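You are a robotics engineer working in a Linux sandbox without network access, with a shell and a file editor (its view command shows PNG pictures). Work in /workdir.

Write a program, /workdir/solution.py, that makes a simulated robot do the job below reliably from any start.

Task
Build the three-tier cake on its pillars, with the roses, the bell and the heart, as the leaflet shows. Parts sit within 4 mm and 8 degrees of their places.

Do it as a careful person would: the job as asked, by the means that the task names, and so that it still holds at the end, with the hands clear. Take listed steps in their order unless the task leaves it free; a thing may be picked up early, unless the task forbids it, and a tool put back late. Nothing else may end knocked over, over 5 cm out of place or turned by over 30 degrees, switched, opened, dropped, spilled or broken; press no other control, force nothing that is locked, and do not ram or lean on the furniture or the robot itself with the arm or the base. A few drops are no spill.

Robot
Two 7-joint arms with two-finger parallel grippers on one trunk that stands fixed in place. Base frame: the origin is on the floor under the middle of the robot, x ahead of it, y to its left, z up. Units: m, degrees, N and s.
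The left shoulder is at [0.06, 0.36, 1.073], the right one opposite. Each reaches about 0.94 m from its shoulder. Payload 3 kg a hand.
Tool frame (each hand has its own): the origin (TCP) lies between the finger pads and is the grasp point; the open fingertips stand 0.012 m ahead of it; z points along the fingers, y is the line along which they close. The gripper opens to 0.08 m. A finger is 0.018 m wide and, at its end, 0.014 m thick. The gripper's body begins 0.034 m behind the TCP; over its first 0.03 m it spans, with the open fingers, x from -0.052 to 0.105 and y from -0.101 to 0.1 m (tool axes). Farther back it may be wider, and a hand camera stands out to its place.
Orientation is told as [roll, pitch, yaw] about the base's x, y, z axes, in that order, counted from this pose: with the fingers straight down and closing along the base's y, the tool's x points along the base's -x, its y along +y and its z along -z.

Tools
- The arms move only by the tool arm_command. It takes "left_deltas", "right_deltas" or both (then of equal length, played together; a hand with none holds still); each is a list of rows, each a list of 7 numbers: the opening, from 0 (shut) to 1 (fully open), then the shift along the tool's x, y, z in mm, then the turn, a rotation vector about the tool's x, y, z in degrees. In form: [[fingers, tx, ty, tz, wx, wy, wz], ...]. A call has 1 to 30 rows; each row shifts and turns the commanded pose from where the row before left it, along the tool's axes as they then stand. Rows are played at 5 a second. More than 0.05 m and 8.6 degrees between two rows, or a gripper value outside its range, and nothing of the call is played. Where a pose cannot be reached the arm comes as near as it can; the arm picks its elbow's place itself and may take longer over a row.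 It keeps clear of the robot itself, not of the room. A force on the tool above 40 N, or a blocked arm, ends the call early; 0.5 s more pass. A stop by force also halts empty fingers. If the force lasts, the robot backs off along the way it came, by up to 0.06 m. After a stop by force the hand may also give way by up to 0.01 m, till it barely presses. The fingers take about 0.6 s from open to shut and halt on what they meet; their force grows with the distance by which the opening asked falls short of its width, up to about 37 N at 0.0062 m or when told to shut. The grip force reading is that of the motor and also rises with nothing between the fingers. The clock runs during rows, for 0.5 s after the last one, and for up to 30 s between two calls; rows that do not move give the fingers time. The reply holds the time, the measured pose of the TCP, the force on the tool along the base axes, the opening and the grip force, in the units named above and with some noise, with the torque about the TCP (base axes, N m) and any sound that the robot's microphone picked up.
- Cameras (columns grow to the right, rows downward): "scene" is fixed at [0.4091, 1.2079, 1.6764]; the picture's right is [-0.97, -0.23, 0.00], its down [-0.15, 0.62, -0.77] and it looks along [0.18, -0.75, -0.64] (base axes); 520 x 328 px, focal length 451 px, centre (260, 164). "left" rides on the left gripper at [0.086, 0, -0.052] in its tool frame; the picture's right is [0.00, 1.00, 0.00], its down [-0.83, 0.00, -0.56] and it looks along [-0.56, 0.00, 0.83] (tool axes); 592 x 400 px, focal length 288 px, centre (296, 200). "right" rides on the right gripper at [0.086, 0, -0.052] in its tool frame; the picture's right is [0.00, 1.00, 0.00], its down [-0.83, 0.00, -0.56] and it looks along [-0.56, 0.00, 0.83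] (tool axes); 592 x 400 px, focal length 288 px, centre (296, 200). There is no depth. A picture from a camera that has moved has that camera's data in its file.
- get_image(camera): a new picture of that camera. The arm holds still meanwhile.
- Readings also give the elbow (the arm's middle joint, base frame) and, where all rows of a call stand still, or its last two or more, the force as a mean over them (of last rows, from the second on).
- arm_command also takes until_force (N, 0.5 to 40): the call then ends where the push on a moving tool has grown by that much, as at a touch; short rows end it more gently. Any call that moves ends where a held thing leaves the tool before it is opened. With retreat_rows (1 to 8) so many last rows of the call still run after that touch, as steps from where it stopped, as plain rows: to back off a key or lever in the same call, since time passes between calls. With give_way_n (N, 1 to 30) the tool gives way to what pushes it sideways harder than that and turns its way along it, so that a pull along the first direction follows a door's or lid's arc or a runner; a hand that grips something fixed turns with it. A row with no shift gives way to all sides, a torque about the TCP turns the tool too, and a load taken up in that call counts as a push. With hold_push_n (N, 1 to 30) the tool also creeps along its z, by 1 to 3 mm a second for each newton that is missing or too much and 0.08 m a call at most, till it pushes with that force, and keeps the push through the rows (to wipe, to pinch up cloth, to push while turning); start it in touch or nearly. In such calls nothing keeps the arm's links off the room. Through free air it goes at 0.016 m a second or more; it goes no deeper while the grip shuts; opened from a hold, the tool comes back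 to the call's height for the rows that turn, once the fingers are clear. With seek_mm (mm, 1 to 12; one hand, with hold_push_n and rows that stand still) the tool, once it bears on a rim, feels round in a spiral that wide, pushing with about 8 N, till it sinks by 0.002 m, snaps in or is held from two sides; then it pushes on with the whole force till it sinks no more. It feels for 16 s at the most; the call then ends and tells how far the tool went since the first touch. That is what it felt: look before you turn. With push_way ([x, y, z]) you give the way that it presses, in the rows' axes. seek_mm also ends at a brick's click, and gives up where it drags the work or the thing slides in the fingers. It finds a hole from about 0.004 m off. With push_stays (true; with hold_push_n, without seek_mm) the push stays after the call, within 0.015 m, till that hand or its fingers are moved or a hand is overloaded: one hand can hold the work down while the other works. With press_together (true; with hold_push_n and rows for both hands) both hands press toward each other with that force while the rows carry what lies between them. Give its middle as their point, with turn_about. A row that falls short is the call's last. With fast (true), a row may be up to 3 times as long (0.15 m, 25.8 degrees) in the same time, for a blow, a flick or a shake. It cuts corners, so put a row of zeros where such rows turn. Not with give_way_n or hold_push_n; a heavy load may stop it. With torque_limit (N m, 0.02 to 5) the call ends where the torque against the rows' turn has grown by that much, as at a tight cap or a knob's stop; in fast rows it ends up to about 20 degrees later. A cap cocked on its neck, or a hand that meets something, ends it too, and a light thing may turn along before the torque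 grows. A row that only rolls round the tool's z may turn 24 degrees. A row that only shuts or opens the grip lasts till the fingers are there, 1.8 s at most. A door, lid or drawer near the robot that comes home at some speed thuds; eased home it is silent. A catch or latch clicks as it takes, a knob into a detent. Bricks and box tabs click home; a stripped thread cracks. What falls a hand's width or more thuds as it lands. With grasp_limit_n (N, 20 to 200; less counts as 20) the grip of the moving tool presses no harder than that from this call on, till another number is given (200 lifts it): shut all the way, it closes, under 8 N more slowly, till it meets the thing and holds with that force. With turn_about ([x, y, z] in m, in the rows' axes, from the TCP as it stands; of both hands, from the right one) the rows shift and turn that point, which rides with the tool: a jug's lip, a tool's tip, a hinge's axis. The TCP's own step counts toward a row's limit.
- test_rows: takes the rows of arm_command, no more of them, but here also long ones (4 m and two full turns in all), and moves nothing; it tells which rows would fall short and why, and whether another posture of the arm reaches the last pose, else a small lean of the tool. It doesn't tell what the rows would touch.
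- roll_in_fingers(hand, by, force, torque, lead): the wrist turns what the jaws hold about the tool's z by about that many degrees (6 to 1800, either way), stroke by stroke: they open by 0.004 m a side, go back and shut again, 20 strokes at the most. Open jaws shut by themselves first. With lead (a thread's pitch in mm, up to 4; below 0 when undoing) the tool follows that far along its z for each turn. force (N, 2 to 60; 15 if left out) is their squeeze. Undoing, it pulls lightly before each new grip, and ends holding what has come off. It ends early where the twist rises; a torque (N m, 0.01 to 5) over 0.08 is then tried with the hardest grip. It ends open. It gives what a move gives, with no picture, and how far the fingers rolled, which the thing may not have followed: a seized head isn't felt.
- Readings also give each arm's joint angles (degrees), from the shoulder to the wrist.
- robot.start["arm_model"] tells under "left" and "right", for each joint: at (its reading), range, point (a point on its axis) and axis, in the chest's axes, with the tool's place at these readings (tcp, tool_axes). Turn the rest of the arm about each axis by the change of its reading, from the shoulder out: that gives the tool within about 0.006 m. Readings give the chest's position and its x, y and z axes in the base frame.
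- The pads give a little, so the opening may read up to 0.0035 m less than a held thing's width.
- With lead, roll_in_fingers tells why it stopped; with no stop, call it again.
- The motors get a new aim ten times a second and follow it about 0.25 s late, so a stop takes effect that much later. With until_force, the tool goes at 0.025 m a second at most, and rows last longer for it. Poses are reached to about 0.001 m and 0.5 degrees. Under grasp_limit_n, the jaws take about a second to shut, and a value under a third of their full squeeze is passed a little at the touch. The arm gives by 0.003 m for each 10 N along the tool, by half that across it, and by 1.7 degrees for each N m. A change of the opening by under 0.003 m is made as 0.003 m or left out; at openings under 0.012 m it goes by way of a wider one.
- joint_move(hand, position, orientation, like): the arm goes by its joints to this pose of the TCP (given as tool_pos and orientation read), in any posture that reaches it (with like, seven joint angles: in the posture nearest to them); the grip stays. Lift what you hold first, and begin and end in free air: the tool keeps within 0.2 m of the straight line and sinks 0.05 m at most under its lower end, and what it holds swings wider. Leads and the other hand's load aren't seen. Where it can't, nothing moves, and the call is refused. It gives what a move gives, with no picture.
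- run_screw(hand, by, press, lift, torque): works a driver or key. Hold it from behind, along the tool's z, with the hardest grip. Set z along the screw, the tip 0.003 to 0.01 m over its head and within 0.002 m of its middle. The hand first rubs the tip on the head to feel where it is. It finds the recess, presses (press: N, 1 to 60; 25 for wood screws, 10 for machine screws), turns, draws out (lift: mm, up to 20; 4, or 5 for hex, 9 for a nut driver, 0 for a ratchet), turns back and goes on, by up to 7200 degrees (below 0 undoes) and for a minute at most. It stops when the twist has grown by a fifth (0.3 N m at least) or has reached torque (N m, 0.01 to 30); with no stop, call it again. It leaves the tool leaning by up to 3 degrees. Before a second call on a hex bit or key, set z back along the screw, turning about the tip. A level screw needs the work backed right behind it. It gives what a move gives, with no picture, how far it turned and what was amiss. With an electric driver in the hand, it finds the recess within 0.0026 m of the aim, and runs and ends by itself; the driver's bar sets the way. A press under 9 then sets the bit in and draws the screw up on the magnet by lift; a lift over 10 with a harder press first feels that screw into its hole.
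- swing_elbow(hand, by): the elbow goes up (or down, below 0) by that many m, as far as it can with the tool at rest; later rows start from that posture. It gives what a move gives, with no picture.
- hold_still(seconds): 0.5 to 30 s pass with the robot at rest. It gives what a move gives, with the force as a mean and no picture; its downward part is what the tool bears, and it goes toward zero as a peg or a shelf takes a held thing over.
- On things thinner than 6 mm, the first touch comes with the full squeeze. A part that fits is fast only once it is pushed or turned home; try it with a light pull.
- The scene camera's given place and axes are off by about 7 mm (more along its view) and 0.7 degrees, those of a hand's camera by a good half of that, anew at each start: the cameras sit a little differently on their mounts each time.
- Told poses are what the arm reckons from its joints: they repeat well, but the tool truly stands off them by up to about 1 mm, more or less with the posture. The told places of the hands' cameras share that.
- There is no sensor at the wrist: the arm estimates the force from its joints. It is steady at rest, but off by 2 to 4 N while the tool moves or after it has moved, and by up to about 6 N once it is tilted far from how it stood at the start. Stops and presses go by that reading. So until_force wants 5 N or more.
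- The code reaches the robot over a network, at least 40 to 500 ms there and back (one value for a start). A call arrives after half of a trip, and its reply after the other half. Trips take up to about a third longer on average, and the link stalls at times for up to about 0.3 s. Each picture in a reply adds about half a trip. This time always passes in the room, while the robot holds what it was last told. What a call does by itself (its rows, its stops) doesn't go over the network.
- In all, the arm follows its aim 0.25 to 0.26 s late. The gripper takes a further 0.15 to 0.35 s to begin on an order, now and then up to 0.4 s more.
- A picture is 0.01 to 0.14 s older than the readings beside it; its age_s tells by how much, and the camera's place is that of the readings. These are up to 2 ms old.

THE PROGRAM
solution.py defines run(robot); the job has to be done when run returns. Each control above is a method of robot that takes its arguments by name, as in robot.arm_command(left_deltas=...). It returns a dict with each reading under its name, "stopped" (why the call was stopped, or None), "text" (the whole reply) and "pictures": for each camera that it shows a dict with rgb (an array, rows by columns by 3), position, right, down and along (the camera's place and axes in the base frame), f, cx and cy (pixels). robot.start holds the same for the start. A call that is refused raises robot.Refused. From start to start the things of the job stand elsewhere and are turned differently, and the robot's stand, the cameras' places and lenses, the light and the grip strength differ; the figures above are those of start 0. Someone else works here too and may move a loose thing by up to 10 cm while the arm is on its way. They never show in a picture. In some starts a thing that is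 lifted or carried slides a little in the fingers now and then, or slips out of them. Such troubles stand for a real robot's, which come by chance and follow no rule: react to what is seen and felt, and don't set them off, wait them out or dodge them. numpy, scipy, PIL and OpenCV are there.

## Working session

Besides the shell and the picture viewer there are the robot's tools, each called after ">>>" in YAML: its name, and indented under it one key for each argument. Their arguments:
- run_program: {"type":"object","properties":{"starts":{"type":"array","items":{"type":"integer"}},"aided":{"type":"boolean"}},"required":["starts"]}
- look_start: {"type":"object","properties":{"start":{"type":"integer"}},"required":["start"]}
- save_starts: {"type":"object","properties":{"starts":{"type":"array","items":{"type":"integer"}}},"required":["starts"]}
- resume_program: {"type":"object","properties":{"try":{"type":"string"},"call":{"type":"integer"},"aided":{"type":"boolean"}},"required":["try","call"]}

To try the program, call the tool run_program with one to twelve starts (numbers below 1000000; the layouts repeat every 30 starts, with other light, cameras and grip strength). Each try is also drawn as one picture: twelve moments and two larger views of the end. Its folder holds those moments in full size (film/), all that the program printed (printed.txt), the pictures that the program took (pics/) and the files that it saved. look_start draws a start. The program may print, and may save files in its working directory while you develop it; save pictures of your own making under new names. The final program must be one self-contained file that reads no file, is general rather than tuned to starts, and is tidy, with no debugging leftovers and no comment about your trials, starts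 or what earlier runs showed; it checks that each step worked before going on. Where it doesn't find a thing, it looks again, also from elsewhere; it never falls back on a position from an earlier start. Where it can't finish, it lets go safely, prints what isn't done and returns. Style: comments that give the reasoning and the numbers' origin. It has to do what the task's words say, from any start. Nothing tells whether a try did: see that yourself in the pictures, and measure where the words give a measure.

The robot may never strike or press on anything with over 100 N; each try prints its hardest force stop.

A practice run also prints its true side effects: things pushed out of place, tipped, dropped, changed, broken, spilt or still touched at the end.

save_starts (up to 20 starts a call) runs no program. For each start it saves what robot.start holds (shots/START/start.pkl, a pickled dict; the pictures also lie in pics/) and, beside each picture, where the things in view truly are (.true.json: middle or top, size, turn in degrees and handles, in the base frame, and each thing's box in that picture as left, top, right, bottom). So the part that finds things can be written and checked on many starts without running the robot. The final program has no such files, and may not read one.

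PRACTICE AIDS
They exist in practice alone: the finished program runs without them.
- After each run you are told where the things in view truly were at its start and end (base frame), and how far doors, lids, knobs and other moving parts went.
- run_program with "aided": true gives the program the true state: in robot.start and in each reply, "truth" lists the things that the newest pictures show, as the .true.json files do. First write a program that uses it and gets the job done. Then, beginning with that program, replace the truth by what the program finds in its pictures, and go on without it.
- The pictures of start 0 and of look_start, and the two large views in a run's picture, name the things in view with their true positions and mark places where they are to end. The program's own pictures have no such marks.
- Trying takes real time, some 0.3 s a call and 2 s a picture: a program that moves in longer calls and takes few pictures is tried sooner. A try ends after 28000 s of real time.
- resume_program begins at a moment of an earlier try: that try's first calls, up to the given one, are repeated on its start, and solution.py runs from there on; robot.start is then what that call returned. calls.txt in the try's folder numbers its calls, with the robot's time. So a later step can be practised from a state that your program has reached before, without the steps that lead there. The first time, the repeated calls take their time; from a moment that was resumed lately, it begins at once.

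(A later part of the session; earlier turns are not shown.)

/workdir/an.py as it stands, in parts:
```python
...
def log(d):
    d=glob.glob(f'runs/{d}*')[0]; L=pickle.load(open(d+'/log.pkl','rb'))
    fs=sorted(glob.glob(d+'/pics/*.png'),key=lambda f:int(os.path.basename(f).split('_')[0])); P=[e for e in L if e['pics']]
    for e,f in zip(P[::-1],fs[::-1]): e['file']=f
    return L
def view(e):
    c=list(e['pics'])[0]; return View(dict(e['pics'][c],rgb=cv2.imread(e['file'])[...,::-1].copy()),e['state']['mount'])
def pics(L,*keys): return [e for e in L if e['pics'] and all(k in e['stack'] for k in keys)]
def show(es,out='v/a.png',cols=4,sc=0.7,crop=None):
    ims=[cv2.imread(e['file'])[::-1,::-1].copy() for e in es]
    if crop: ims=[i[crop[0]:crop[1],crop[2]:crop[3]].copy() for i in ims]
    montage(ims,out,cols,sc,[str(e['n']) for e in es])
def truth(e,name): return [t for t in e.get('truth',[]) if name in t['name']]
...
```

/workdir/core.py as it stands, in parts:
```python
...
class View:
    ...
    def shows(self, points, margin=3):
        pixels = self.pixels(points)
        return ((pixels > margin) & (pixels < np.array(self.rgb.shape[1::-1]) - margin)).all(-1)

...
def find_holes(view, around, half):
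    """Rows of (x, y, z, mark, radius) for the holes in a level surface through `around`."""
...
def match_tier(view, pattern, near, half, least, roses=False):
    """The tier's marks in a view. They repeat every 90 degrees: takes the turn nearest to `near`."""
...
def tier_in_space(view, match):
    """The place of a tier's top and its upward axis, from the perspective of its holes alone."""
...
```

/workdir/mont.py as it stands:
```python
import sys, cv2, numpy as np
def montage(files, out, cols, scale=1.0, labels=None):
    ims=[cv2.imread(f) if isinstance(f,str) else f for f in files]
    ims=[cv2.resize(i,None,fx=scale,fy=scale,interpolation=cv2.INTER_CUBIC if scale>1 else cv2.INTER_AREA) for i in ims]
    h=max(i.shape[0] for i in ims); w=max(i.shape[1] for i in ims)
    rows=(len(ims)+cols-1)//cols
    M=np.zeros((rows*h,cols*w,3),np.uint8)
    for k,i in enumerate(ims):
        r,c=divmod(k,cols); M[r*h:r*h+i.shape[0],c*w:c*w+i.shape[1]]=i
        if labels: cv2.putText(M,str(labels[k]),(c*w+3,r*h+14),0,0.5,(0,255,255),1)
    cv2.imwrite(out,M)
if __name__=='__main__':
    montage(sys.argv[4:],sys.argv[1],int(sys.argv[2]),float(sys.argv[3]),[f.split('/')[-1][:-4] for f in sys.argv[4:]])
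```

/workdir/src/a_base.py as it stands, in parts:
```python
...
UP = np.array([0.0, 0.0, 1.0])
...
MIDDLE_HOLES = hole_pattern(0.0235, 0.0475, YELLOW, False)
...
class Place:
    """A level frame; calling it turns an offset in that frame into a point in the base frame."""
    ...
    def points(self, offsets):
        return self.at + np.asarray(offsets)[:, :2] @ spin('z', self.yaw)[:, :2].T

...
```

```bash
cd /workdir && cat src/c_move.py src/z_dev.py build.py ed.py an.py
```

```text
# ---------------------------------------------------------------- moving

class Hand:
    """One arm. A pose is (point, axes); every move is reckoned from the measured pose, so that
    the same move made again takes out what the joints' friction left over."""

    def __init__(self, robot, name):
        self.robot, self.name = robot, name
        self.opening = FULL_OPENING
        self.read(robot.start)
        self.first_posture = robot.start[f'{name}_joint angles']

    def read(self, reply):
        self.at = np.array(reply[f'{self.name}_tool_pos'])
        self.axes = Rotation.from_euler('xyz', reply[f'{self.name}_orientation'], degrees=True) \
            .as_matrix() @ FINGERS_DOWN
        self.width = reply[f'{self.name}_width']
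        self.force = np.array(reply[f'{self.name}_force'])

    def yaw(self):
        """The turn about the vertical, within the wrist's range of about -210 to 150."""
        return wrapped(np.degrees(np.arctan2(-self.axes[0, 1], self.axes[1, 1])) + 30) - 30

    def rows(self, poses, step, turn=8.0, start=None):
        """Rows through the poses, each at most `step` long and turning by at most `turn`."""
        (at, axes), rows = start or (self.at, self.axes), []
        for point, goal in poses:
            rotation = Rotation.from_matrix(axes.T @ goal).as_rotvec(degrees=True)
            count = int(np.ceil(max(np.linalg.norm(point - at) / step, np.linalg.norm(rotation) / turn, 1)))
            for _ in range(count):
                shift = axes.T @ (point - at) * 1000 / count
                rows.append([float(v) for v in (self.opening / FULL_OPENING, *shift, *rotation / count)])
                axes = axes @ Rotation.from_rotvec(rotation / count, degrees=True).as_matrix()
            at = point
        return rows

    def play(self, rows, **options):
        """Returns why the rows were stopped, or None."""
        for first in range(0, len(rows), 30):
            reply = self.robot.arm_command(**{f'{self.name}_deltas': rows[first:first + 30]}, **options)
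            self.read(reply)
            if reply['stopped']:
                return reply['stopped']
        return None

    def is_at(self, pose, slack=0.006):
        turn = Rotation.from_matrix(self.axes.T @ pose[1]).magnitude()
        return np.linalg.norm(self.at - pose[0]) < slack and turn < np.radians(4)

    def move(self, *poses, step=0.04):
        stopped = self.play(self.rows(poses, step))
        if stopped or not self.is_at(poses[-1]):
            raise Trouble(f'the {self.name} hand did not get to {poses[-1][0].round(3)} ({stopped})')

    def shift(self, offset, step=0.04):
        self.move((self.at + offset, self.axes), step=step)

    def settle(self, pose):
        """Poses are only reached to about 1 mm; a second try takes out most of what is left."""
        self.move(pose)
        if not self.is_at(pose, 0.0008):
            self.move(pose)

    def feel(self, pose, step, force=6):
        """Moves to the pose unless something is in the way; says whether it got there.

        The force is only estimated from the joints, so a stop counts once it comes again on the spot.
        """
        for _ in range(4):
            before = self.at
            if not self.play(self.rows([pose], step), until_force=force):
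                return self.is_at(pose)
            if np.linalg.norm(self.at - before) < 0.0015 or np.linalg.norm(self.force) > 1.5 * force:
                break
        return self.is_at(pose, 0.002)

    def grip(self, opening, **options):
        self.opening = min(opening, FULL_OPENING)
        self.play([[self.opening / FULL_OPENING, 0, 0, 0, 0, 0, 0]], **options)

    def swing(self, pose, posture):
        """Goes to the pose by the joints, into the posture nearest to the one given."""
        orientation = Rotation.from_matrix(pose[1] @ FINGERS_DOWN).as_euler('xyz', degrees=True)
        self.read(self.robot.joint_move(hand=self.name, position=pose[0].tolist(),
                                        orientation=orientation.tolist(), like=list(posture)))
        if not self.is_at(pose):
            raise Trouble(f'the {self.name} arm did not swing to {pose[0].round(3)}')


def reach(point):
    return flat(point[:2] - SHOULDER['left'])


def within_reach(point):
    """The point, drawn in to where the left hand can still point straight down."""
    return at_height(SHOULDER['left'] + (point[:2] - SHOULDER['left']) * min(1, UPRIGHT_REACH / reach(point)),
                     point[2])


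def lean_for(*points):
    """Each degree of lean draws the wrist, 0.21 m behind the fingers, in by 3.7 mm."""
    return float(np.clip((max(map(reach, points)) - UPRIGHT_REACH) / 0.0037, 0, 18))


# How the hands hold a tier: the place of its feet; for each hand its pitch, how far its pads are in
# under the rim and how much higher it is; and how far both are drawn back along their fingers.
Hold = namedtuple('Hold', 'at yaw pitch inside rise back')


class Cradle:
    """The open fingers of both hands under a tier's plate.

    The fingers must slant, or the hands would strike the tray. A plate whose rim lies on such
    slopes creeps off them, so they go in further, until its flat underside lies on the back corners
    of the four pads. That level stretch is 7.5 mm long. The rows follow on from the poses last asked
    for, since each correction would jog the tier.
    """
    CORNER = np.array([0.009, 0, -0.0065])    # of a pad, 18.5 mm long, in the tool's frame
    SNUG = 0.0055

    def __init__(self, hands, tier, turns, hold):
        self.hands, self.tier, self.turns, self.hold = hands, tier, turns, hold
        self.aims = self.poses(hold)

    def feet(self):
        return Place(self.hold.at, self.hold.yaw)

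    def depth(self):
        """How far the fingertips reach below the plate."""
        return -(spin('y', self.tier.carrying) @ [0.012 - self.CORNER[2], 0, -0.018])[2]

    def poses(self, hold):
        rim = np.sqrt(self.tier.plate ** 2 - (FULL_OPENING / 2) ** 2)
        poses = []
        for turn, pitch, inside, rise in zip(self.turns, hold.pitch, hold.inside, hold.rise):
            axes = slanted(hold.yaw + turn, pitch)
            corner = hold.at + (FEET + rise) * UP - (rim - inside) * heading(hold.yaw + turn)
            poses.append((corner - axes @ self.CORNER - hold.back * axes[:, 2], axes))
        return poses

    def play(self, steps):
        """Plays one row for each pair of poses. A tier that is set down ends a call early."""
        for _ in range(4):
            left, right = (hand.rows([pair[i] for pair in steps], 1, 180, self.aims[i])
                           for i, hand in enumerate(self.hands))
            reply = self.hands[0].robot.arm_command(left_deltas=left, right_deltas=right)
            for hand in self.hands:
                hand.read(reply)
            self.aims = [(hand.at, hand.axes) for hand in self.hands] if reply['stopped'] else steps[-1]
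            if not reply['stopped'] or max(np.linalg.norm(hand.force) for hand in self.hands) > 20:
                break
            steps = steps[np.argmin([np.linalg.norm(pair[0][0] - self.aims[0][0]) for pair in steps]):]
        if not all(hand.is_at(pose) for hand, pose in zip(self.hands, steps[-1])):
            raise Trouble(f'the hands did not follow with the {self.tier.name} ({reply["stopped"]})')

    def go(self, step, **changes):
        """Changes the hold. Each call gathers and loses speed softly; its longest row is `step`."""
        start, goal = self.hold, self.hold._replace(**changes)
        length = max(np.linalg.norm(there[0] - here[0] - 0.2 * share * (there[1] - here[1])[:, 2])
                     for there, here in zip(self.poses(goal), self.poses(start)) for share in (0, 1))
        count = int(np.pi / 2 * length / step) + 2    # the way of the fingers, or of the wrists
        calls = -(-count // 30)
        for call in range(calls):
            shares = (call + (1 - np.cos(np.linspace(0, np.pi, -(-count // calls) + 1)[1:])) / 2) / calls
            self.play([self.poses(Hold(*(a + share * np.subtract(b, a) for a, b in zip(start, goal))))
                       for share in shares])
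        self.hold = goal


def plan_foam_drag(foam, cake, edge):
    """Which front rose to draw the foam by, and where to, so that the farthest pillar is nearest.

    A slab that is drawn by one point trails like a cart, with its axle about 0.14 m behind.
    """
    def plane(point):
        return complex(point[0], point[1])

    shifts = (np.arange(-0.25, 0.05, 0.004)[:, None] + 1j * np.arange(-0.1, 0.2, 0.004)).ravel()
    room = min(0.015, foam.gap(FOAM_HALF, cake) - BOARD_RADIUS - 0.001)
    best = (np.inf, None, None)
    for slot in LARGE_ROSE.slots:
        start, arm = plane(foam(*slot)), -plane(slot) / abs(plane(slot))
        axle, allowed = start + 0.14 * arm * np.exp(1j * np.radians(foam.yaw)), True
        for share in np.linspace(0.05, 1, 20):
            grip = start + share * shifts
            axle = grip + 0.14 * (axle - grip) / abs(axle - grip)
            turn = (axle - grip) / 0.14 / arm
            centre = grip - turn * plane(slot)
            board = (plane(cake) - centre) / turn
            gap = np.hypot(*np.maximum(abs(np.array([board.real, board.imag])) - FOAM_HALF[:, None], 0))
            allowed &= (gap - BOARD_RADIUS > room) & (centre.real > edge + OVERHANG_MARGIN)
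        far = abs(centre + turn * plane(LONG_PILLAR.slots[-1]) - plane(SHOULDER['left']))
        # The less it has to turn, the less the guess about the axle matters.
        cost = np.where(allowed, np.maximum(far, UPRIGHT_REACH + 0.025) + 0.1 * abs(np.angle(turn) - np.radians(foam.yaw))
                        + 0.05 * abs(shifts), np.inf)
        if cost.min() < best[0]:
            best = (cost.min(), slot, shifts[cost.argmin()])
    if best[1] is None:
        raise Trouble('there is no room to draw the foam nearer')
    return best[1], np.array([best[2].real, best[2].imag, 0])


def clear_of_cake(tray, cake):
    """The tray's place, shifted to the left until it is 10 mm from the cake's board."""
    while tray.gap(TRAY_HALF, cake) < BOARD_RADIUS + 0.01:
        tray = Place(tray.at + [0, 0.001, 0], tray.yaw)
    return tray




# ======== development hooks ========
import pickle as _pk, sys as _sys, traceback as _tb
_run = run
class _Spy:
    def __init__(s, robot):
        s._r = robot; s.start = robot.start; s.Refused = robot.Refused; s.log = []; s.n = 0; s.job = None
    def __getattr__(s, name):
        f = getattr(s._r, name)
        def call(**kw):
            s.n += 1
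            fr = _sys._getframe(1); st = []
            while fr and fr.f_code.co_name != 'run':
                if fr.f_code.co_name not in ('<lambda>', 'play', 'call'): st.append(f'{fr.f_code.co_name}')
                fr = fr.f_back
            rep = f(**kw); j = s.job
            e = {k: v for k, v in rep.items() if k != 'pictures'}
            e.update(n=s.n, call=name, stack=st, kw=kw, pics={c: {k: v for k, v in p.items() if k != 'rgb'} for c, p in rep.get('pictures', {}).items()})
            if j:
                e['state'] = {k: ((v.at, v.yaw) if isinstance(v, Place) else v) for k, v in vars(j).items() if isinstance(v, (Place, float, np.ndarray, str, int))}
                e['hand'] = (j.left.at, j.left.axes, j.left.width)
                fr = _sys._getframe(1); e['loc'] = {}
                while fr and fr.f_code.co_name != 'run':
                    if 'cradle' in fr.f_locals: c = fr.f_locals['cradle']; e['cradle'] = (tuple(c.hold), c.aims)
                    for k in ('part', 'slot', 'hole', 'tier', 'lean'):
                        if k in fr.f_locals and k not in e['loc']:
                            v = fr.f_locals[k]; e['loc'][k] = v.name if hasattr(v, 'name') else v
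                    fr = fr.f_back
            s.log.append(e)
            if rep.get('stopped') and 'feel' not in st: print(' ', s.n, st[1:3], e.get('loc', {}).get('part', ''), rep['stopped'][:70], np.round(rep.get('left_force', 0)))
            return rep
        return call
_init = Job.__init__
def _newinit(s, robot):
    _init(s, robot); robot.job = s
Job.__init__ = _newinit
_steps = Job.steps
def _newsteps(s):
    steps = _steps(s)
    if _RESUME:
        for k, v in _RESUME[1].items(): setattr(s, k, Place(*v) if isinstance(v, tuple) else v)
        s.holes = BOTTOM_HOLES if s.holes[0, 0] > 0.03 else MIDDLE_HOLES
        s.left.opening = min(s.left.width, 0.08); s.left.first_posture = [6, 7, 5, 120, 0, 53, 11]; s.right.first_posture = [6, -20, 7, 137, 3, 62, 11]
        steps = steps[_RESUME[0]:]
    def wrap(name, f):
        def g():
            s.step = name
            f()
        return name, g
    return [wrap(*x) for x in steps[:_LAST]]
Job.steps = _newsteps
def run(robot):
    spy = _Spy(robot)
    try: _run(spy)
    except Exception: print(_tb.format_exc()[-900:])
    _pk.dump(spy.log, open('log.pkl', 'wb')); print('calls', spy.n)
"""build.py [final | last=N | resume=DIR:stepindex]"""
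import sys,pickle,numpy as np
a=dict(x.split('=') if '=' in x else (x,1) for x in sys.argv[1:])
s=''.join(open(f'src/{n}.py').read() for n in ('a_base','b_see','c_move','d_job'))
open('core.py','w').write(s)
if 'final' not in a:
    res=None
    if 'resume' in a:
        d,k=a['resume'].split(':'); k=int(k); log=pickle.load(open(f'runs/{d}/log.pkl','rb'))
        names=list(dict.fromkeys(e['state']['step'] for e in log))
        i=[e['state']['step'] for e in log].index(names[k]); res=(k+int(a.get('off',0)),log[i]['state']); print('resume at call',log[i]['n']-1,names[k])
    s+=f"\nfrom numpy import array\n_RESUME={res!r}\n_LAST={a.get('last')}\n"+open('src/z_dev.py').read()
open('solution.py','w').write(s); compile(s,'s','exec')
A,B,C,D,Z=[f'/workdir/src/{n}.py' for n in ('a_base','b_see','c_move','d_job','z_dev')]
def sub(f,a,b):
    s=open(f).read(); assert s.count(a)==1,(s.count(a),a); open(f,'w').write(s.replace(a,b))
def between(f,a,b,new):
    s=open(f).read(); assert s.count(a)==1,(s.count(a),a); i=s.index(a); j=s.index(b,i+1) if b else len(s); open(f,'w').write(s[:i]+new+s[j:])
import pickle,glob,os,cv2,numpy as np
from core import *
from mont import montage
np.set_printoptions(precision=4,suppress=True,linewidth=170)
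def log(d):
    d=glob.glob(f'runs/{d}*')[0]; L=pickle.load(open(d+'/log.pkl','rb'))
    fs=sorted(glob.glob(d+'/pics/*.png'),key=lambda f:int(os.path.basename(f).split('_')[0])); P=[e for e in L if e['pics']]
    for e,f in zip(P[::-1],fs[::-1]): e['file']=f
    return L
def view(e):
    c=list(e['pics'])[0]; return View(dict(e['pics'][c],rgb=cv2.imread(e['file'])[...,::-1].copy()),e['state']['mount'])
def pics(L,*keys): return [e for e in L if e['pics'] and all(k in e['stack'] for k in keys)]
def show(es,out='v/a.png',cols=4,sc=0.7,crop=None):
    ims=[cv2.imread(e['file'])[::-1,::-1].copy() for e in es]
    if crop: ims=[i[crop[0]:crop[1],crop[2]:crop[3]].copy() for i in ims]
    montage(ims,out,cols,sc,[str(e['n']) for e in es])
def truth(e,name): return [t for t in e.get('truth',[]) if name in t['name']]
def pose(e,h): return np.array(e[h+'_tool_pos']),Rotation.from_euler('xyz',e[h+'_orientation'],degrees=True).as_matrix()@FINGERS_DOWN
def cradle_report(d,name):
    L=log(d)
    for e,f in zip(L,L[1:]):
        if 'cradle' in e and 'cradle' in f and e['stack'][0]=='go' and e['loc']['tier'].startswith(name) and truth(e,name+' cake'):
            t=truth(e,name+' cake')[0]; aims=f['cradle'][3]; o=''
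            for h,a in zip(('left','right'),aims):
                p,R=pose(e,h); o+=f" {h[0]} {((p-a[0])*1000).round(1)} {np.degrees(Rotation.from_matrix(a[1].T@R).magnitude()):.1f} F{np.round(e[h+'_force']).astype(int)}"
            tier=MIDDLE if name=='middle' else TOP; rim=np.sqrt(tier.plate**2-tier.opening**2/4); a=aims[0]; z=a[1][:,2]*[1,1,0]; z/=np.linalg.norm(z)
            c=a[0]+a[1]@[0.009,0,0.012-tier.under+f['cradle'][2]]+rim*z+UP*(tier.height/2-FEET)
            print(e['n'],((t['centre']-c)*1000).round().astype(int),t['yaw'],t['tilt'],o,'j6',round(e['right_joint angles'][5]),(e['stopped'] or '')[:30])
TN={'large rose':'large sugar','small rose':'small sugar','bell':'bell','heart':'heart','short pillar':'short pillar','long pillar':'long pillar'}
def held(e):
    p,R,w=e['hand']; part=[q for q in PARTS if q.name==e['loc']['part']][0]
    t=min(truth(e,TN[part.name]),key=lambda t:np.linalg.norm(t['centre']-p),default=None)
    if t is None or np.linalg.norm(t['centre']-p)>0.05: return None
    d=(t['centre']-(p-UP*(part.grip-part.top/2)))*1000; yaw=np.degrees(np.arctan2(-R[0,1],R[1,1]))
    return (spin('z',-yaw)@d).round().astype(int).tolist(),t['tilt']
```

```bash
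cd /workdir && cat src/d_job.py
```

```text
# ---------------------------------------------------------------- the job

class Job:
    def __init__(self, robot):
        self.robot = robot
        self.left, self.right = Hand(robot, 'left'), Hand(robot, 'right')
        self.mount = np.zeros(7)
        self.table = 0.74        # a usual height to begin the search with; survey() measures it
        self.edge = None
        self.cake = None         # the top of the highest tier that is in its place
        self.holes = BOTTOM_HOLES
        self.foam = self.foam_home = None
        self.tray = self.tray_home = None
        self.hole_radius = 0.003
        self.hanging = 0.012     # how far the fingers, or the part in them, reach below the TCP

    # ---- looking ----

    def look(self):
        return View(self.robot.get_image(camera='left')['pictures']['left'], self.mount)

    def travel(self, point, axes):
        """Takes the left hand there over everything on the table."""
        left = self.left
        tallest = self.cake.at[2] + LONG_PILLAR.top - LONG_PILLAR.depth if self.cake else 0
        height = max(tallest + 0.02 + self.hanging, point[2]) if flat(point - left.at) > 0.01 else point[2]
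        poses = [(at_height(left.at, height), left.axes)] if left.at[2] < height - 0.005 else []
        yaw = wrapped(np.degrees(np.arctan2(-axes[0, 1], axes[1, 1])) + 30) - 30
        if abs(yaw - left.yaw()) > 150:    # the short way round might lead past the wrist's stop
            poses.append((at_height((left.at + point) / 2, height), upright((yaw + left.yaw()) / 2)))
        if point[2] < height:
            poses.append((at_height(point, height), axes))
        left.move(*poses, (point, axes))

    def locate(self, name, near, offset, find):
        """Finds a thing from `offset` in its own frame; failing that, from higher up and aside."""
        detours = [(-0.06, 0, 0.1), (-0.08, 0.15, 0.14), (-0.08, -0.15, 0.14), (-0.16, 0, 0.14)]
        detour = None
        for _ in range(9):
            point = near(*offset) + (detour or 0.0)
            self.travel(within_reach(at_height(point, min(point[2], 1.15))), upright(wrapped(near.yaw, 180)))
            place = find(self.look(), near)
            if place is None:
                if not detours:
                    break
                detour = detours.pop(0)
            elif detour is None and flat(place.at - near.at) < 0.03:
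                return place
            else:
                near, detour = place, None
        raise Trouble(f'the {name} was not found')

    def locate_tier(self, name, near, pattern):
        def find(view, near):
            match = match_tier(view, pattern, near, 0.3, 5)
            return match and match.place
        return self.locate(name, near, (0, 0, 0.12), find)

    def check_cake(self):
        """Finds the cake again. Roses tell its place less exactly than the bare holes did before."""
        def find(view, near):
            match = match_tier(view, self.holes, near, 0.3, 4, roses=True)
            return match and match.place
        cake = self.locate('cake', self.cake, (-0.025, 0, 0.16), find)
        if flat(cake.at - self.cake.at) > 0.002 or abs(cake.yaw - self.cake.yaw) > 2:
            self.cake = cake

    def locate_foam(self):
        def find(view, near):
            match = match_foam(view, near, 0.3)
            return match and match.place
        self.foam = self.locate('foam', self.foam, (-0.06, 0, 0.15), find)

    def locate_tray(self):
        self.tray = self.locate('tray', self.tray, (-0.1, 0, 0.27),
                                lambda view, near: find_tray(view, near, 0.11, 30))

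    def survey(self):
        """Finds the bottom tier, and uses its holes to learn how the left camera really sits."""
        self.right.move((RIGHT_PARK, upright(0)))
        guess = Place(at_height(self.left.at + [0.1, 0, 0], self.table + BOTTOM_HEIGHT), 0)
        self.cake = self.locate_tier('bottom tier', guess, BOTTOM_HOLES)
        for _ in range(3):
            sightings = []
            # Turns about two different axes tell the camera's shift from its tilt.
            for yaw, lean, distance in ((0, -8, 0.1), (70, 0, 0.11), (50, 28, 0.1), (0, 30, 0.15),
                                        (-50, 28, 0.1), (-80, 0, 0.11), (0, 0, 0.17)):
                axes = upright(yaw, lean)
                self.left.move((self.cake.at - distance * axes[:, 2], axes))
                view = self.look()
                match = match_tier(view, BOTTOM_HOLES, self.cake, 0.2, 5)
                if match:
                    sightings.append((view, match))
            if len(sightings) >= 5:
                mount, cake, error = calibrate(sightings, self.cake)
                if error < 1.5:
                    break
            self.cake = self.locate_tier('bottom tier', self.cake, BOTTOM_HOLES)
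        else:
            raise Trouble('the camera could not be calibrated')
        self.mount, self.cake, self.table = mount, cake, cake.at[2] - BOTTOM_HEIGHT

        for ahead in (0.2, 0.3, 0.4):
            spot = at_height(cake.at - [ahead + 0.05, 0, 0], self.table)
            self.travel(spot + [0.03, 0, 0.2], upright(0, -30))
            self.edge = find_table_edge(self.look(), spot)
            if self.edge:
                break
        else:
            raise Trouble("the table's edge was not found")

        # The foam and the tray are looked for on either side of the cake.
        self.foam = Place(at_height(cake.at - [0, 0.3, 0], self.table + FOAM_HEIGHT), 0)
        self.locate_foam()
        self.foam_home = self.foam

    # ---- the foam ----

    def draw_foam_near(self):
        """Draws the foam by a front rose until the left hand reaches all that stands in it."""
        left = self.left
        for _ in range(3):
            self.locate_foam()
            if reach(self.foam(*LONG_PILLAR.slots[-1])) < UPRIGHT_REACH + 0.06:
                return
            slot, shift = plan_foam_drag(self.foam, self.cake.at, self.edge)
            if self.grasp(LARGE_ROSE, slot, 0, lean_for(self.foam(*slot))):
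                left.shift(shift, step=0.008)
                self.foam = Place(self.foam.at + shift, self.foam.yaw)
            self.let_go(LARGE_ROSE)
        raise Trouble('the foam could not be drawn near enough')

    def put_foam_back(self):
        """Pushes the foam home with both open fingers, which keeps it from turning."""
        left = self.left
        for _ in range(3):
            self.locate_foam()
            if flat(self.foam.at - self.foam_home.at) < 0.035 and abs(self.foam.yaw - self.foam_home.yaw) < 20:
                return
            # It stops 15 mm short, as the leaflet stands right behind its old place.
            start, goal = self.foam, Place(self.foam_home(-0.015), self.foam_home.yaw)
            behind = (-FOAM_HALF[0] - 0.009, 0, -0.001)    # fingertips 7 mm over the table
            left.opening = FULL_OPENING
            self.travel(start(*behind) - 0.015 * heading(start.yaw) + 0.03 * UP, upright(start.yaw))
            if left.feel((left.at - 0.03 * UP, left.axes), 0.005):
                way = [start.towards(goal, share) for share in np.linspace(0, 1, 8)]
                left.move(*[(place(*behind), upright(place.yaw)) for place in way], step=0.008)
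                left.shift(-0.01 * heading(goal.yaw))
                self.foam = goal
        raise Trouble('the foam is not back in its place')

    # ---- the small parts ----

    def grasp(self, part, slot, turn, lean):
        """Shuts the fingers on the part in the foam; says whether they hold it."""
        left = self.left
        pose = (self.foam(*slot, part.grip - FOAM_DEPTH), upright(self.foam.yaw + turn, lean))
        over = (pose[0] + UP * (part.top - part.grip + 0.02), pose[1])
        left.opening = part.width + 0.018
        height = self.foam.at[2] + LONG_PILLAR.top - FOAM_DEPTH + 0.035
        left.move((at_height(left.at, height), pose[1]), (at_height(pose[0], height), pose[1]), over)
        self.look()
        if not left.feel(pose, 0.005):
            return False
        if not left.is_at(pose, 0.0008):
            left.move(pose)
        left.grip(0, grasp_limit_n=20)    # the gentlest grip there is
        return self.holds(part)

    def holds(self, part):
        return abs(self.left.width - part.width) < 0.004

    def let_go(self, part):
        """Opens just enough to clear the part, but not its neighbours, and rises off it."""
        self.left.grip(part.width + 0.008)
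        self.hanging = 0.012
        self.left.shift(UP * (part.top - part.grip + 0.03), step=0.015)

    def take(self, part, slot, turn, lean):
        """Lifts the part out of the foam. Returns where its tip is in the tool's frame."""
        left = self.left
        for _ in range(3):
            self.locate_foam()
            if self.grasp(part, slot, turn, lean):
                tip = left.axes.T @ (self.foam(*slot, -FOAM_DEPTH) - left.at)
                self.hanging = part.grip
                left.shift(UP * (FOAM_DEPTH + 0.014), step=0.006)
                self.look()
                if self.holds(part):
                    return tip * [1, 0, 1]
            self.let_go(part)
        raise Trouble(f'the {part.name} could not be taken')

    def insert(self, part, hole, turn, lean, tip):
        left = self.left
        nudges = [(0, 0), (0.002, 0), (-0.002, 0), (0, 0.002), (0, -0.002), (0.004, 0), (-0.004, 0)]
        for _ in range(10):
            axes = upright(self.cake.yaw + turn, lean)
            self.travel(self.cake(*hole, 0.01) - axes @ tip, axes)
            holes = find_holes(self.look(), self.cake(*hole), 0.014)
            if not self.holds(part):
                raise Trouble(f'the {part.name} has slipped out')
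            if not len(holes):
                self.check_cake()
                continue
            if not nudges:
                break
            mouth = holes[0, :3] - axes @ (tip + [*nudges.pop(0), 0])
            left.settle((mouth + 0.003 * UP, axes))
            if left.feel((mouth - 0.007 * UP, axes), 0.001, 5):
                # A stem that leans in the fingers would bind further down: the rest is left to its
                # weight. The fingertips stay 3 mm over the icing.
                left.feel((mouth - min(0.018, part.grip - 0.015) * UP, axes), 0.003, 5)
                self.let_go(part)
                self.look()
                return
            print('missed', part.name, hole)
            left.shift(0.012 * UP, step=0.006)
        raise Trouble(f'the {part.name} did not go into its hole')

    def set_part(self, part, slot, hole, pick_turn=0, place_turn=0):
        lean = lean_for(self.foam(*slot), self.cake(*hole))
        self.insert(part, hole, place_turn, lean, self.take(part, slot, pick_turn, lean))

    def set_roses(self, part):
        for slot, hole in zip(part.slots, self.holes[4:8, :2]):
            self.set_part(part, slot, hole)

    def set_long_pillars(self):
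        # Far holes first, so the camera never hangs over a pillar; and the pillar nearest to the
        # cake first, as the hand's body reaches over the cake while taking it.
        for slot, hole in zip(LONG_PILLAR.slots, self.holes[:4, :2]):
            self.set_part(LONG_PILLAR, slot, hole)

    def set_short_pillars(self):
        # Only along its diagonal is there room for the fingers between the small roses. At the
        # foam, 45 degrees keep the hand's body away from the middle tier.
        for slot, hole in zip(SHORT_PILLAR.slots, self.holes[:4, :2]):
            self.set_part(SHORT_PILLAR, slot, hole, 45, -45 * np.sign(hole[0] * hole[1]))

    # ---- the tray ----

    def move_tray(self, goal, beside_middle):
        """Pinches the tray's front wall and slides it to `goal`, keeping clear of the cake."""
        def pinch(tray, lift=0.0):
            # While the middle tier is there, the wall is free only near its right end, and the
            # hand leans to lift its camera over the cake. Fingertips are 6 mm down the wall.
            axes = slanted(tray.yaw - 90, 65) if beside_middle else upright(tray.yaw - 90)
            return tray(0.0013 - TRAY_HALF[0], -0.1045 * beside_middle, 0.0065 + lift), axes

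        left = self.left
        for _ in range(3):
            left.opening = 0.026
            self.travel(*pinch(self.tray, 0.025))
            if left.feel(pinch(self.tray), 0.005):
                left.grip(0, grasp_limit_n=200)
                if 0.001 < left.width < 0.006:
                    way = [clear_of_cake(self.tray.towards(goal, share), self.cake.at)
                           for share in np.linspace(0, 1, 17)[1:]]
                    left.move(*map(pinch, way), step=0.012)
                    self.tray = way[-1]
                left.grip(0.026)
            left.shift(0.03 * UP)
            self.locate_tray()
            if flat(self.tray.at - goal.at) < 0.015 and abs(self.tray.yaw - goal.yaw) < 5:
                return
        raise Trouble('the tray could not be moved')

    def bring_tray(self, yaw, beside_middle):
        """Brings the tray as near to the right arm as the table's edge and the cake allow."""
        if self.tray is None:
            self.tray = Place(at_height(self.cake.at + [0, 0.32, 0], self.table + TRAY_RIM), 0)
        self.locate_tray()
        self.tray_home = self.tray_home or self.tray
        spot = Place([self.edge + OVERHANG_MARGIN, self.cake.at[1], self.tray.at[2]], yaw)
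        self.move_tray(clear_of_cake(spot, self.cake.at), beside_middle)

    def put_tray_back(self):
        self.locate_tray()
        self.move_tray(self.tray_home, False)

    # ---- the upper tiers ----

    def sight_tier(self, tier, feet):
        """The middle of the top of a tier whose feet are expected at `feet`, and the place of its feet.

        The top tier's one hole gives its distance by its size, but neither its turn nor its tilt.
        """
        view, top = self.look(), feet.raised(tier.height)
        if tier is MIDDLE:
            match = match_tier(view, MIDDLE_HOLES, top, 0.08, 4)
            if match:
                top, axis = tier_in_space(view, match)
                return top.at, Place(top.at - tier.height * axis, top.yaw)
        else:
            holes = find_holes(view, top.at, 0.025)
            if len(holes) == 1:
                hole = view.at + (holes[0, :3] - view.at) * self.hole_radius / holes[0, 4]
                self.seen_radius = holes[0, 4]
                return hole, Place(holes[0, :3] - tier.height * UP, feet.yaw)
        raise Trouble(f'the {tier.name} is not where it should be')

    def locate_on_tray(self, tier):
        near = Place(at_height(self.tray(*tier.on_tray), self.table + RISER + tier.height), self.tray.yaw)
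        if tier is MIDDLE:
            top = self.locate_tier(tier.name, near, MIDDLE_HOLES)
        else:
            top = self.locate_top(near)
        return Place(top(z=-tier.height), top.yaw)

    def locate_top(self, near):
        def find(view, near):
            holes = find_holes(view, near.at, 0.04)
            return Place(holes[0, :3], near.yaw) if len(holes) == 1 else None
        return self.locate(TOP.name, near, (0.02, 0, 0.07), find)

    def take_up(self, cradle, feet):
        """Slides the fingers under the tier and lifts it off its riser. Returns where it stood."""
        tier, inside = cradle.tier, np.array(cradle.tier.inside)
        cradle.go(0.03, at=feet(z=-0.002))
        cradle.go(0.02, back=0.025)
        for tries_left in (2, 1, 0):
            _, seen = self.sight_tier(tier, feet)
            feet = Place(at_height(seen.at, feet.at[2]), seen.yaw)
            cradle.go(0.006, at=feet(z=-0.002), yaw=feet.yaw, back=0)
            cradle.go(0.002, inside=inside)
            _, before = self.sight_tier(tier, feet)
            cradle.go(0.003, at=feet(z=0.009))
            _, after = self.sight_tier(tier, cradle.feet())
            lean = after.at - before.at
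            print(tier.name, 'pushed', (1000 * (before.at - feet.at)).round(1), 'lean', (1000 * lean).round(1))
            if flat(lean) < 0.0014 or tier is MIDDLE or not tries_left:
                break
            # Its top leans toward a finger that has not got in far enough.
            cradle.go(0.003, at=feet(z=-0.002))
            cradle.go(0.003, inside=(-0.001, -0.001))
            inside[np.argmin([lean @ heading(feet.yaw + turn) for turn in cradle.turns])] += 0.0012
        # Clear of the riser, the hands flatten a little, which parts their cameras, and go in fully.
        cradle.go(0.006, at=feet(z=0.02), pitch=np.clip(tier.carrying, np.subtract(tier.pitch, 8), 90))
        cradle.go(0.002, inside=(Cradle.SNUG, Cradle.SNUG))
        cradle.go(0.012, at=feet(z=0.07), pitch=(tier.carrying, tier.carrying))
        self.sight_tier(tier, cradle.feet())
        if tier is TOP:
            self.hole_radius = self.seen_radius
        return feet

    def set_down(self, cradle, seat):
        """Lowers the tier's sockets onto the pegs and draws the fingers out from under it."""
        tier, hover = cradle.tier, PEG + 0.003
        # The right fingers are over roses and stay above them. The left ones, between roses, go on
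        # down, so the tier drops onto the pegs on their side first.
        over_roses = cradle.depth() - tier.room + 0.0003
        for x, y, yaw in ((0, 0, 0), (0, 0, 2.5), (0, 0, -2.5), (0.002, 0, 0), (-0.002, 0, 0),
                          (0, 0.002, 0), (0, -0.002, 0), (0, 0, 5), (0, 0, -5)):
            cradle.go(0.004, at=at_height(cradle.hold.at, seat.at[2] + hover), rise=(0, 0))
            for _ in range(3):
                _, seen = self.sight_tier(tier, cradle.feet())
                off, turn = at_height(seat(x, y) - seen.at, 0), seat.yaw + yaw - seen.yaw
                if flat(off) < 0.0006 and abs(turn) < 0.7:
                    break
                cradle.go(0.002, at=cradle.hold.at + off, yaw=cradle.hold.yaw + turn)
            cradle.go(0.0015, rise=(over_roses - hover, over_roses - hover))
            cradle.go(0.0015, rise=(-0.0005 - hover, over_roses - hover))
            top, _ = self.sight_tier(tier, seat.raised(0.003))
            print(tier.name, 'down', (1000 * (top - seat(z=tier.height))).round(1))
            if top[2] < seat.at[2] + tier.height + PEG - 0.002:
                cradle.go(0.002, inside=(-0.003, -0.01))
                top, _ = self.sight_tier(tier, seat)
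                print(tier.name, 'free', (1000 * (top - seat(z=tier.height))).round(1))
                if top[2] < seat.at[2] + tier.height + 0.0018 and flat(top - seat.at) < 0.004:
                    return Place(at_height(top, seat.at[2] + tier.height), seat.yaw)
                cradle.go(0.002, rise=(-0.002 - hover, over_roses - 0.001 - hover))
                cradle.go(0.002, inside=(Cradle.SNUG, Cradle.SNUG))
        raise Trouble(f'the {tier.name} did not go onto its pillars')

    def set_tier(self, tier, turns, postures):
        self.check_cake()
        feet, seat = self.locate_on_tray(tier), self.cake.raised(tier.storey)
        cradle = Cradle((self.left, self.right), tier, turns,
                        Hold(feet(z=0.08), feet.yaw, tier.pitch, (-0.001, -0.001), (0, 0), 0.08))
        self.left.opening = self.right.opening = FULL_OPENING
        self.travel(at_height(cradle.aims[0][0], 1.0), upright(feet.yaw + turns[0] + 180))
        self.left.swing(cradle.aims[0], postures[0])
        self.right.move((RIGHT_READY, upright(0)))
        self.right.swing(cradle.aims[1], postures[1])

        self.take_up(cradle, feet)
        high = seat(z=PEG + 0.03)
        cradle.go(0.012, at=at_height(cradle.hold.at, high[2]))
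        cradle.go(0.012, at=high, yaw=seat.yaw)
        self.sight_tier(tier, cradle.feet())
        self.cake = self.set_down(cradle, seat)

        cradle.go(0.006, back=0.025)
        cradle.go(0.03, back=0.13)
        self.right.shift(0.05 * UP)
        self.right.swing((RIGHT_READY, upright(0)), self.right.first_posture)
        self.right.move((RIGHT_PARK, upright(0)))
        self.left.shift(0.05 * UP)
        self.left.swing((within_reach(self.left.at), upright(60)), self.left.first_posture)

    def set_middle_tier(self):
        self.bring_tray(35, True)
        self.set_tier(MIDDLE, (-98, 42), ([-41, 30, 9, 134, 72, 48, 22], [29, 80, 40, 66, -60, 9, -180]))
        self.holes = MIDDLE_HOLES
        self.cake = self.locate_tier(MIDDLE.name, self.cake, self.holes)

    def set_top_tier(self):
        turn = min(65, 66 - self.cake.yaw)
        self.bring_tray(15 - turn, False)
        self.set_tier(TOP, (turn - 150, turn), ([-12, 49, -5, 94, 40, 80, 25], [55, 76, -2, 51, -72, 18, -91]))
        self.cake = self.locate_top(self.cake)

    def steps(self):
        return [
            ('finding the bottom tier', self.survey),
            ('drawing the foam nearer', self.draw_foam_near),
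            ('the bell', lambda: self.set_part(BELL, BELL.slots[0], (0, 0))),
            ('the large roses', lambda: self.set_roses(LARGE_ROSE)),
            ('the long pillars', self.set_long_pillars),
            ('the middle tier', self.set_middle_tier),
            ('the small roses', lambda: self.set_roses(SMALL_ROSE)),
            ('the short pillars', self.set_short_pillars),
            ('the top tier', self.set_top_tier),
            ('the heart', lambda: self.set_part(HEART, HEART.slots[0], (0, 0), 90, 90)),
            ('putting the tray back', self.put_tray_back),
            ('putting the foam back', self.put_foam_back),
        ]


def run(robot):
    job = Job(robot)
    steps = job.steps()
    for index, (name, step) in enumerate(steps):
        try:
            step()
        except (Trouble, robot.Refused) as trouble:
            print(f'Stopped: {trouble}. Not done: ' + ', '.join(name for name, _ in steps[index:]))
            return
    job.travel(np.array([0.45, 0.3, 1.1]), upright(0))
    print('The cake is built.')
```

View /workdir/start0/pics/000_scene.png

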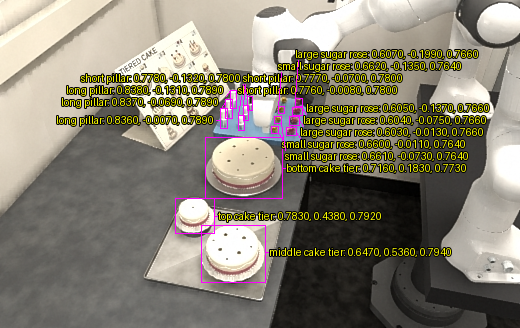

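```bash
cd /workdir && ls runs/032_start0* && cat runs/032_start0*/printed.txt | tail -30; ls runs | tail -8
```

```text
calls.txt
film
film.png
log.pkl
pics
printed.txt
solution.py
middle tier pushed [0.1 0.  0.4] lean [ 0.1 -0.1  9. ]
middle tier down [1.2 1.1 2.6]
middle tier free [-1.6 -0.2  0.2]
top tier pushed [0.2 0.1 0. ] lean [-0.7 -0.6  9. ]
top tier down [0.7 2.8 4. ]
top tier free [-2.   0.1  1.1]
  454 ['grasp', 'take'] heart stopped in row 1 (left hand): the force on the tool passed its limit a [-3.  1.  2.]
Stopped: the cake was not found. Not done: the heart, putting the tray back, putting the foam back
calls 468
028_start0
029_start0
030_start0
031_start0
032_start0
032_start12
032_start19
032_start25
```

```bash
cd /workdir && cat > t12.py <<'E'
import sys
from an import *
L=log(sys.argv[1]); last={}
for e in L:
    if e['state']['step'] in ('the middle tier','the small roses','the short pillars','the top tier','the heart') and e['pics']:
        o=''
        for n in ('bottom cake','middle cake','top cake'):
            t=truth(e,n)
            if t:
                v=(tuple((np.array(t[0]['centre'])*1000).round(1)),t[0]['yaw'],t[0]['tilt'])
                if last.get(n)!=v and abs(v[0][1]-200)<60: o+=f" {n[:3]} {[float(x) for x in v[0]]} {v[1]} {v[2]}"
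                last[n]=v
        if o: print(e['n'],e['stack'][1:3],o)
print(L[100]['truth'][0])
E
python3 t12.py 032_start0; python3 t12.py 032_start12
```

```text
205 ['locate', 'locate_tray']  bot [716.0, 183.0, 773.0] -87.0 0
237 ['sight_tier', 'set_tier']  mid [715.0, 183.0, 904.0] -87.0 0
239 ['sight_tier', 'set_down']  mid [715.0, 183.0, 877.0] -87.0 0
241 ['sight_tier', 'set_down']  mid [716.0, 183.0, 877.0] -87.0 0
244 ['sight_tier', 'set_down']  mid [716.0, 183.0, 871.0] -87.0 2
246 ['sight_tier', 'set_down']  mid [714.0, 182.0, 868.0] -87.0 0
323 ['insert', 'set_part']  mid [715.0, 182.0, 868.0] -87.0 0
362 ['insert', 'set_part']  mid [714.0, 182.0, 868.0] -87.0 0
379 ['insert', 'set_part']  mid [714.0, 183.0, 868.0] -87.0 0
395 ['insert', 'set_part']  mid [714.0, 182.0, 868.0] -87.0 0
429 ['sight_tier', 'set_tier']  top [716.0, 181.0, 986.0] -87.0 1
431 ['sight_tier', 'set_down']  top [715.0, 181.0, 959.0] -87.0 1
433 ['sight_tier', 'set_down']  top [715.0, 184.0, 959.0] -87.0 1
436 ['sight_tier', 'set_down']  top [715.0, 184.0, 953.0] -88.0 2
438 ['sight_tier', 'set_down']  top [713.0, 182.0, 950.0] -87.0 1
447 ['locate', 'locate_top']  top [713.0, 181.0, 949.0] -87.0 0
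{'name': 'bottom cake tier', 'centre': [0.716, 0.183, 0.773], 'size': [0.24, 0.24, 0.067], 'yaw': -87.0, 'tilt': 0, 'foot_top_z': [0.74, 0.807]}
195 ['locate', 'locate_tray']  bot [726.0, 226.0, 773.0] -86.0 0
228 ['sight_tier', 'set_tier']  mid [726.0, 226.0, 904.0] -87.0 0
230 ['sight_tier', 'set_down']  mid [726.0, 226.0, 877.0] -86.0 0
233 ['sight_tier', 'set_down']  mid [727.0, 226.0, 871.0] -87.0 2
235 ['sight_tier', 'set_down']  mid [725.0, 225.0, 868.0] -86.0 0
294 ['insert', 'set_part']  mid [725.0, 225.0, 868.0] -87.0 0
310 ['insert', 'set_part']  mid [725.0, 224.0, 868.0] -86.0 0
415 ['sight_tier', 'set_tier']  top [725.0, 224.0, 985.0] -86.0 1
417 ['sight_tier', 'set_down']  top [726.0, 223.0, 959.0] -86.0 1
419 ['sight_tier', 'set_down']  top [725.0, 226.0, 959.0] -86.0 1
422 ['sight_tier', 'set_down']  top [724.0, 228.0, 953.0] -87.0 4
424 ['sight_tier', 'set_down']  top [725.0, 227.0, 960.0] -86.0 2
426 ['sight_tier', 'set_down']  top [724.0, 225.0, 959.0] -84.0 1
429 ['sight_tier', 'set_down']  top [724.0, 226.0, 952.0] -84.0 4
431 ['sight_tier', 'set_down']  top [724.0, 225.0, 959.0] -84.0 1
433 ['sight_tier', 'set_down']  top [724.0, 225.0, 960.0] -88.0 1
435 ['sight_tier', 'set_down']  top [725.0, 226.0, 959.0] -88.0 0
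439 ['sight_tier', 'set_down']  top [725.0, 226.0, 953.0] -89.0 3
441 ['sight_tier', 'set_down']  top [725.0, 226.0, 960.0] -88.0 1
443 ['sight_tier', 'set_down']  top [726.0, 226.0, 960.0] -86.0 0
445 ['sight_tier', 'set_down']  top [727.0, 226.0, 959.0] -86.0 0
448 ['sight_tier', 'set_down']  top [727.0, 227.0, 953.0] -86.0 3
450 ['sight_tier', 'set_down']  top [727.0, 226.0, 960.0] -86.0 0
452 ['sight_tier', 'set_down']  top [723.0, 225.0, 959.0] -86.0 0
454 ['sight_tier', 'set_down']  top [723.0, 226.0, 960.0] -86.0 0
457 ['sight_tier', 'set_down']  mid [725.0, 224.0, 868.0] -87.0 0 top [722.0, 227.0, 953.0] -86.0 3
459 ['sight_tier', 'set_down']  top [722.0, 226.0, 960.0] -86.0 0
461 ['sight_tier', 'set_down']  top [724.0, 228.0, 960.0] -86.0 0
464 ['sight_tier', 'set_down']  top [725.0, 229.0, 953.0] -86.0 3
466 ['sight_tier', 'set_down']  top [725.0, 228.0, 960.0] -86.0 0
468 ['sight_tier', 'set_down']  top [724.0, 225.0, 960.0] -86.0 0
471 ['sight_tier', 'set_down']  top [725.0, 226.0, 953.0] -86.0 3
473 ['sight_tier', 'set_down']  top [724.0, 224.0, 960.0] -86.0 1
475 ['sight_tier', 'set_down']  top [725.0, 227.0, 960.0] -81.0 1
477 ['sight_tier', 'set_down']  top [724.0, 226.0, 960.0] -81.0 1
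480 ['sight_tier', 'set_down']  top [724.0, 228.0, 954.0] -81.0 3
482 ['sight_tier', 'set_down']  top [724.0, 227.0, 960.0] -81.0 0
484 ['sight_tier', 'set_down']  top [725.0, 226.0, 960.0] -90.0 1
487 ['sight_tier', 'set_down']  top [725.0, 227.0, 954.0] -91.0 3
{'name': 'bottom cake tier', 'centre': [0.726, 0.226, 0.773], 'size': [0.24, 0.24, 0.067], 'yaw': -86.0, 'tilt': 0, 'foot_top_z': [0.74, 0.807]}
```

```bash
cd /workdir && python3 -c "
from an import *
L=log('032_start0')
for e in L[448:460]: print(e['n'],e['stack'][:3],e.get('left_width'),e.get('left_grasp_force'),e.get('left_force'),e['stopped'], e['text'][:0])
print(L[453]['text'][:1500])
es=[e for e in pics(L) if 448<=e['n']<=459]
show(es,cols=2,sc=1)
"
```

```text
449 ['look', 'locate', 'locate_foam'] None None None None 
450 ['move', 'grasp', 'take'] 0.0229 0.0 [-0.2, 0.3, -0.1] None 
451 ['look', 'grasp', 'take'] None None None None 
452 ['feel', 'grasp', 'take'] 0.0229 0.1 [0.3, 0.9, -1.2] None 
453 ['move', 'grasp', 'take'] 0.0229 0.0 [-0.6, 0.4, -2.8] None 
454 ['grip', 'grasp', 'take'] 0.0059 14.9 [-2.7, 1.3, 1.6] stopped in row 1 (left hand): the force on the tool passed its limit at 40 N (the readings are from after the stop); the commanded pose is now the measured one 
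455 ['move', 'shift', 'take'] 0.0059 21.0 [-0.6, 0.2, -1.3] None 
456 ['look', 'take', 'set_part'] None None None None 
457 ['move', 'travel', 'insert'] 0.0059 21.6 [-0.3, 1.6, 0.1] None 
458 ['look', 'insert', 'set_part'] None None None None 
459 ['move', 'travel', 'locate'] 0.0059 22.2 [0.1, 0.2, -0.4] None 
460 ['look', 'locate', 'check_cake'] None None None None 
clock: 746.9
left_tool_pos: [0.5686, -0.1215, 0.7981]
left_orientation: [0.1, 0.0, 85.0]
left_force: [-2.7, 1.3, 1.6]
left_mean force: [-1.04, 0.93, -0.24]
left_wrist_torque: [-0.03, 0.02, 0.05]
left_width: 0.0059
left_grasp_force: 14.9
left_joint angles: [62.3, 50.3, -22.8, 88.3, 24.5, 46.4, 114.9]
left_elbow: [0.2239, 0.116, 1.216]
right_tool_pos: [0.3499, -0.4503, 1.0997]
right_orientation: [-0.1, 0.1, 0.1]
right_force: [-2.9, 1.5, 0.7]
right_mean force: [-2.5, 0.54, 2.54]
right_wrist_torque: [-0.27, -0.22, -0.03]
right_width: 0.0799
right_grasp_force: 0.1
right_joint angles: [-5.9, -47.6, -9.6, 155.1, -7.5, 72.4, -10.2]
right_elbow: [-0.1191, -0.3548, 1.3462]
left joints allow a turn about the tool's z of: [360.0, -10.0]
chest position: [0.0002, -0.0001, 1.0729]
chest axes: [[1.0, 0.0, 0.0], [0.0, 1.0, 0.0001], [0.0, -0.0001, 1.0]]
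stops so far: 1, the hardest at 40 N
stopped in row 1 (left hand): the force on the tool passed its limit at 40 N (the readings are from after the stop); the commanded pose is now the measured one
```

```bash
cd /workdir && cat > t13.py <<'E'
import sys
from an import *
for d in sys.argv[1:]:
  L=log(d)
  for e in pics(L,'sight_tier'):
    if e['loc']['tier']!='middle tier': continue
    v=view(e); t=truth(e,'middle cake')[0]; top=Place(np.array(t['centre'])+UP*0.026,t['yaw']+90)
    h=find_holes(v,top.at,0.08); m=match_tier(v,MIDDLE_HOLES,top,0.08,3)
    o=''
    if m:
        p,ax=tier_in_space(v,m); o=f"{((p.at-top.at)*1000).round(1)} {p.yaw-top.yaw:.1f} ax {(ax[:2]*57.3).round(1)} lvl {((m.place.at-top.at)*1000).round(1)} tilt {t['tilt']}"
    print(d,e['n'],e['stack'][2],len(h),v.shows(top.points(MIDDLE_HOLES[:8]),12).sum(),o)
E
python3 t13.py 032_start0 032_start12 032_start19 032_start25; python3 -c "
from an import *
L=log('032_start12')
show([e for e in pics(L,'sight_tier')][:12],cols=4,sc=0.6)
"
```

```text
032_start0 224 take_up 4 4 [-1.3 -0.2  0.7] -0.0 ax [ 0.2 -0.1] lvl [-1.  -0.6  0. ] tilt 0
032_start0 227 take_up 5 5 [-1.2 -0.1  0.8] -0.0 ax [ 0.2 -0. ] lvl [-1.1 -0.6  0. ] tilt 0
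032_start0 229 take_up 5 5 [-1.  -0.6  0.8] 0.1 ax [ 0.3 -0.5] lvl [-0.9 -1.1  0. ] tilt 1
032_start0 233 take_up 5 5 [-1.4 -0.3  0.9] -0.6 ax [ 0.3 -0.3] lvl [-1.3 -0.8  0. ] tilt 0
032_start0 237 set_tier 5 5 [-1.   0.3  0.2] -0.1 ax [ 0.2 -0.1] lvl [-1.1  0.2  0. ] tilt 0
032_start0 239 set_down 5 5 [-0.6 -0.   0. ] -0.2 ax [ 0.2 -0.3] lvl [-0.7 -0.1  0. ] tilt 0
032_start0 241 set_down 5 5 [-1.3  0.1  0.1] 0.3 ax [ 0.1 -0.4] lvl [-1.3  0.1  0. ] tilt 0
032_start0 244 set_down 5 5 [ 0.1  1.3 -0.3] 0.2 ax [1.6 1.4] lvl [-0.4  1.4  0. ] tilt 2
032_start0 246 set_down 4 4 [-0.7  0.9  0.4] -0.1 ax [ 0.1 -0.1] lvl [-0.7  0.7  0. ] tilt 0
032_start12 215 take_up 4 4 [-0.4 -0.5  0.6] 0.2 ax [-0.1 -0.1] lvl [-0.2 -0.9  0. ] tilt 0
032_start12 218 take_up 4 4 [-0.5 -0.5  0.8] 0.2 ax [-0.  -0.2] lvl [-0.1 -0.8  0. ] tilt 0
032_start12 220 take_up 5 5 [-0.2 -0.4  0.6] 0.2 ax [0. 0.] lvl [-0.1 -0.7  0. ] tilt 0
032_start12 224 take_up 5 5 [-0.8  0.2  0.6] 0.4 ax [ 0.1 -0. ] lvl [-0.7 -0.1  0. ] tilt 0
032_start12 228 set_tier 5 5 [-0.2 -0.2  0.6] 0.3 ax [ 0.1 -0.1] lvl [-0.3 -0.5  0. ] tilt 0
032_start12 230 set_down 5 5 [-0.2 -0.6  0.5] -0.3 ax [ 0.  -0.2] lvl [-0.3 -1.   0. ] tilt 0
032_start12 233 set_down 4 4 [0.2 1.1 0.4] 0.5 ax [1.6 1.5] lvl [-0.1  1.2  0. ] tilt 2
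032_start12 235 set_down 4 4 [-0.6 -0.8  0.8] -0.2 ax [-0.1 -0.2] lvl [-0.5 -1.4  0. ] tilt 0
032_start19 216 take_up 3 3 [-0.1  0.3  0.9] 0.6 ax [ 0.1 -0.2] lvl [ 0.2 -0.5  0. ] tilt 0
032_start25 225 take_up 3 4 [0.9 0.2 0.9] 0.0 ax [ 0.2 -0.1] lvl [ 1.2 -0.5  0. ] tilt 0
```

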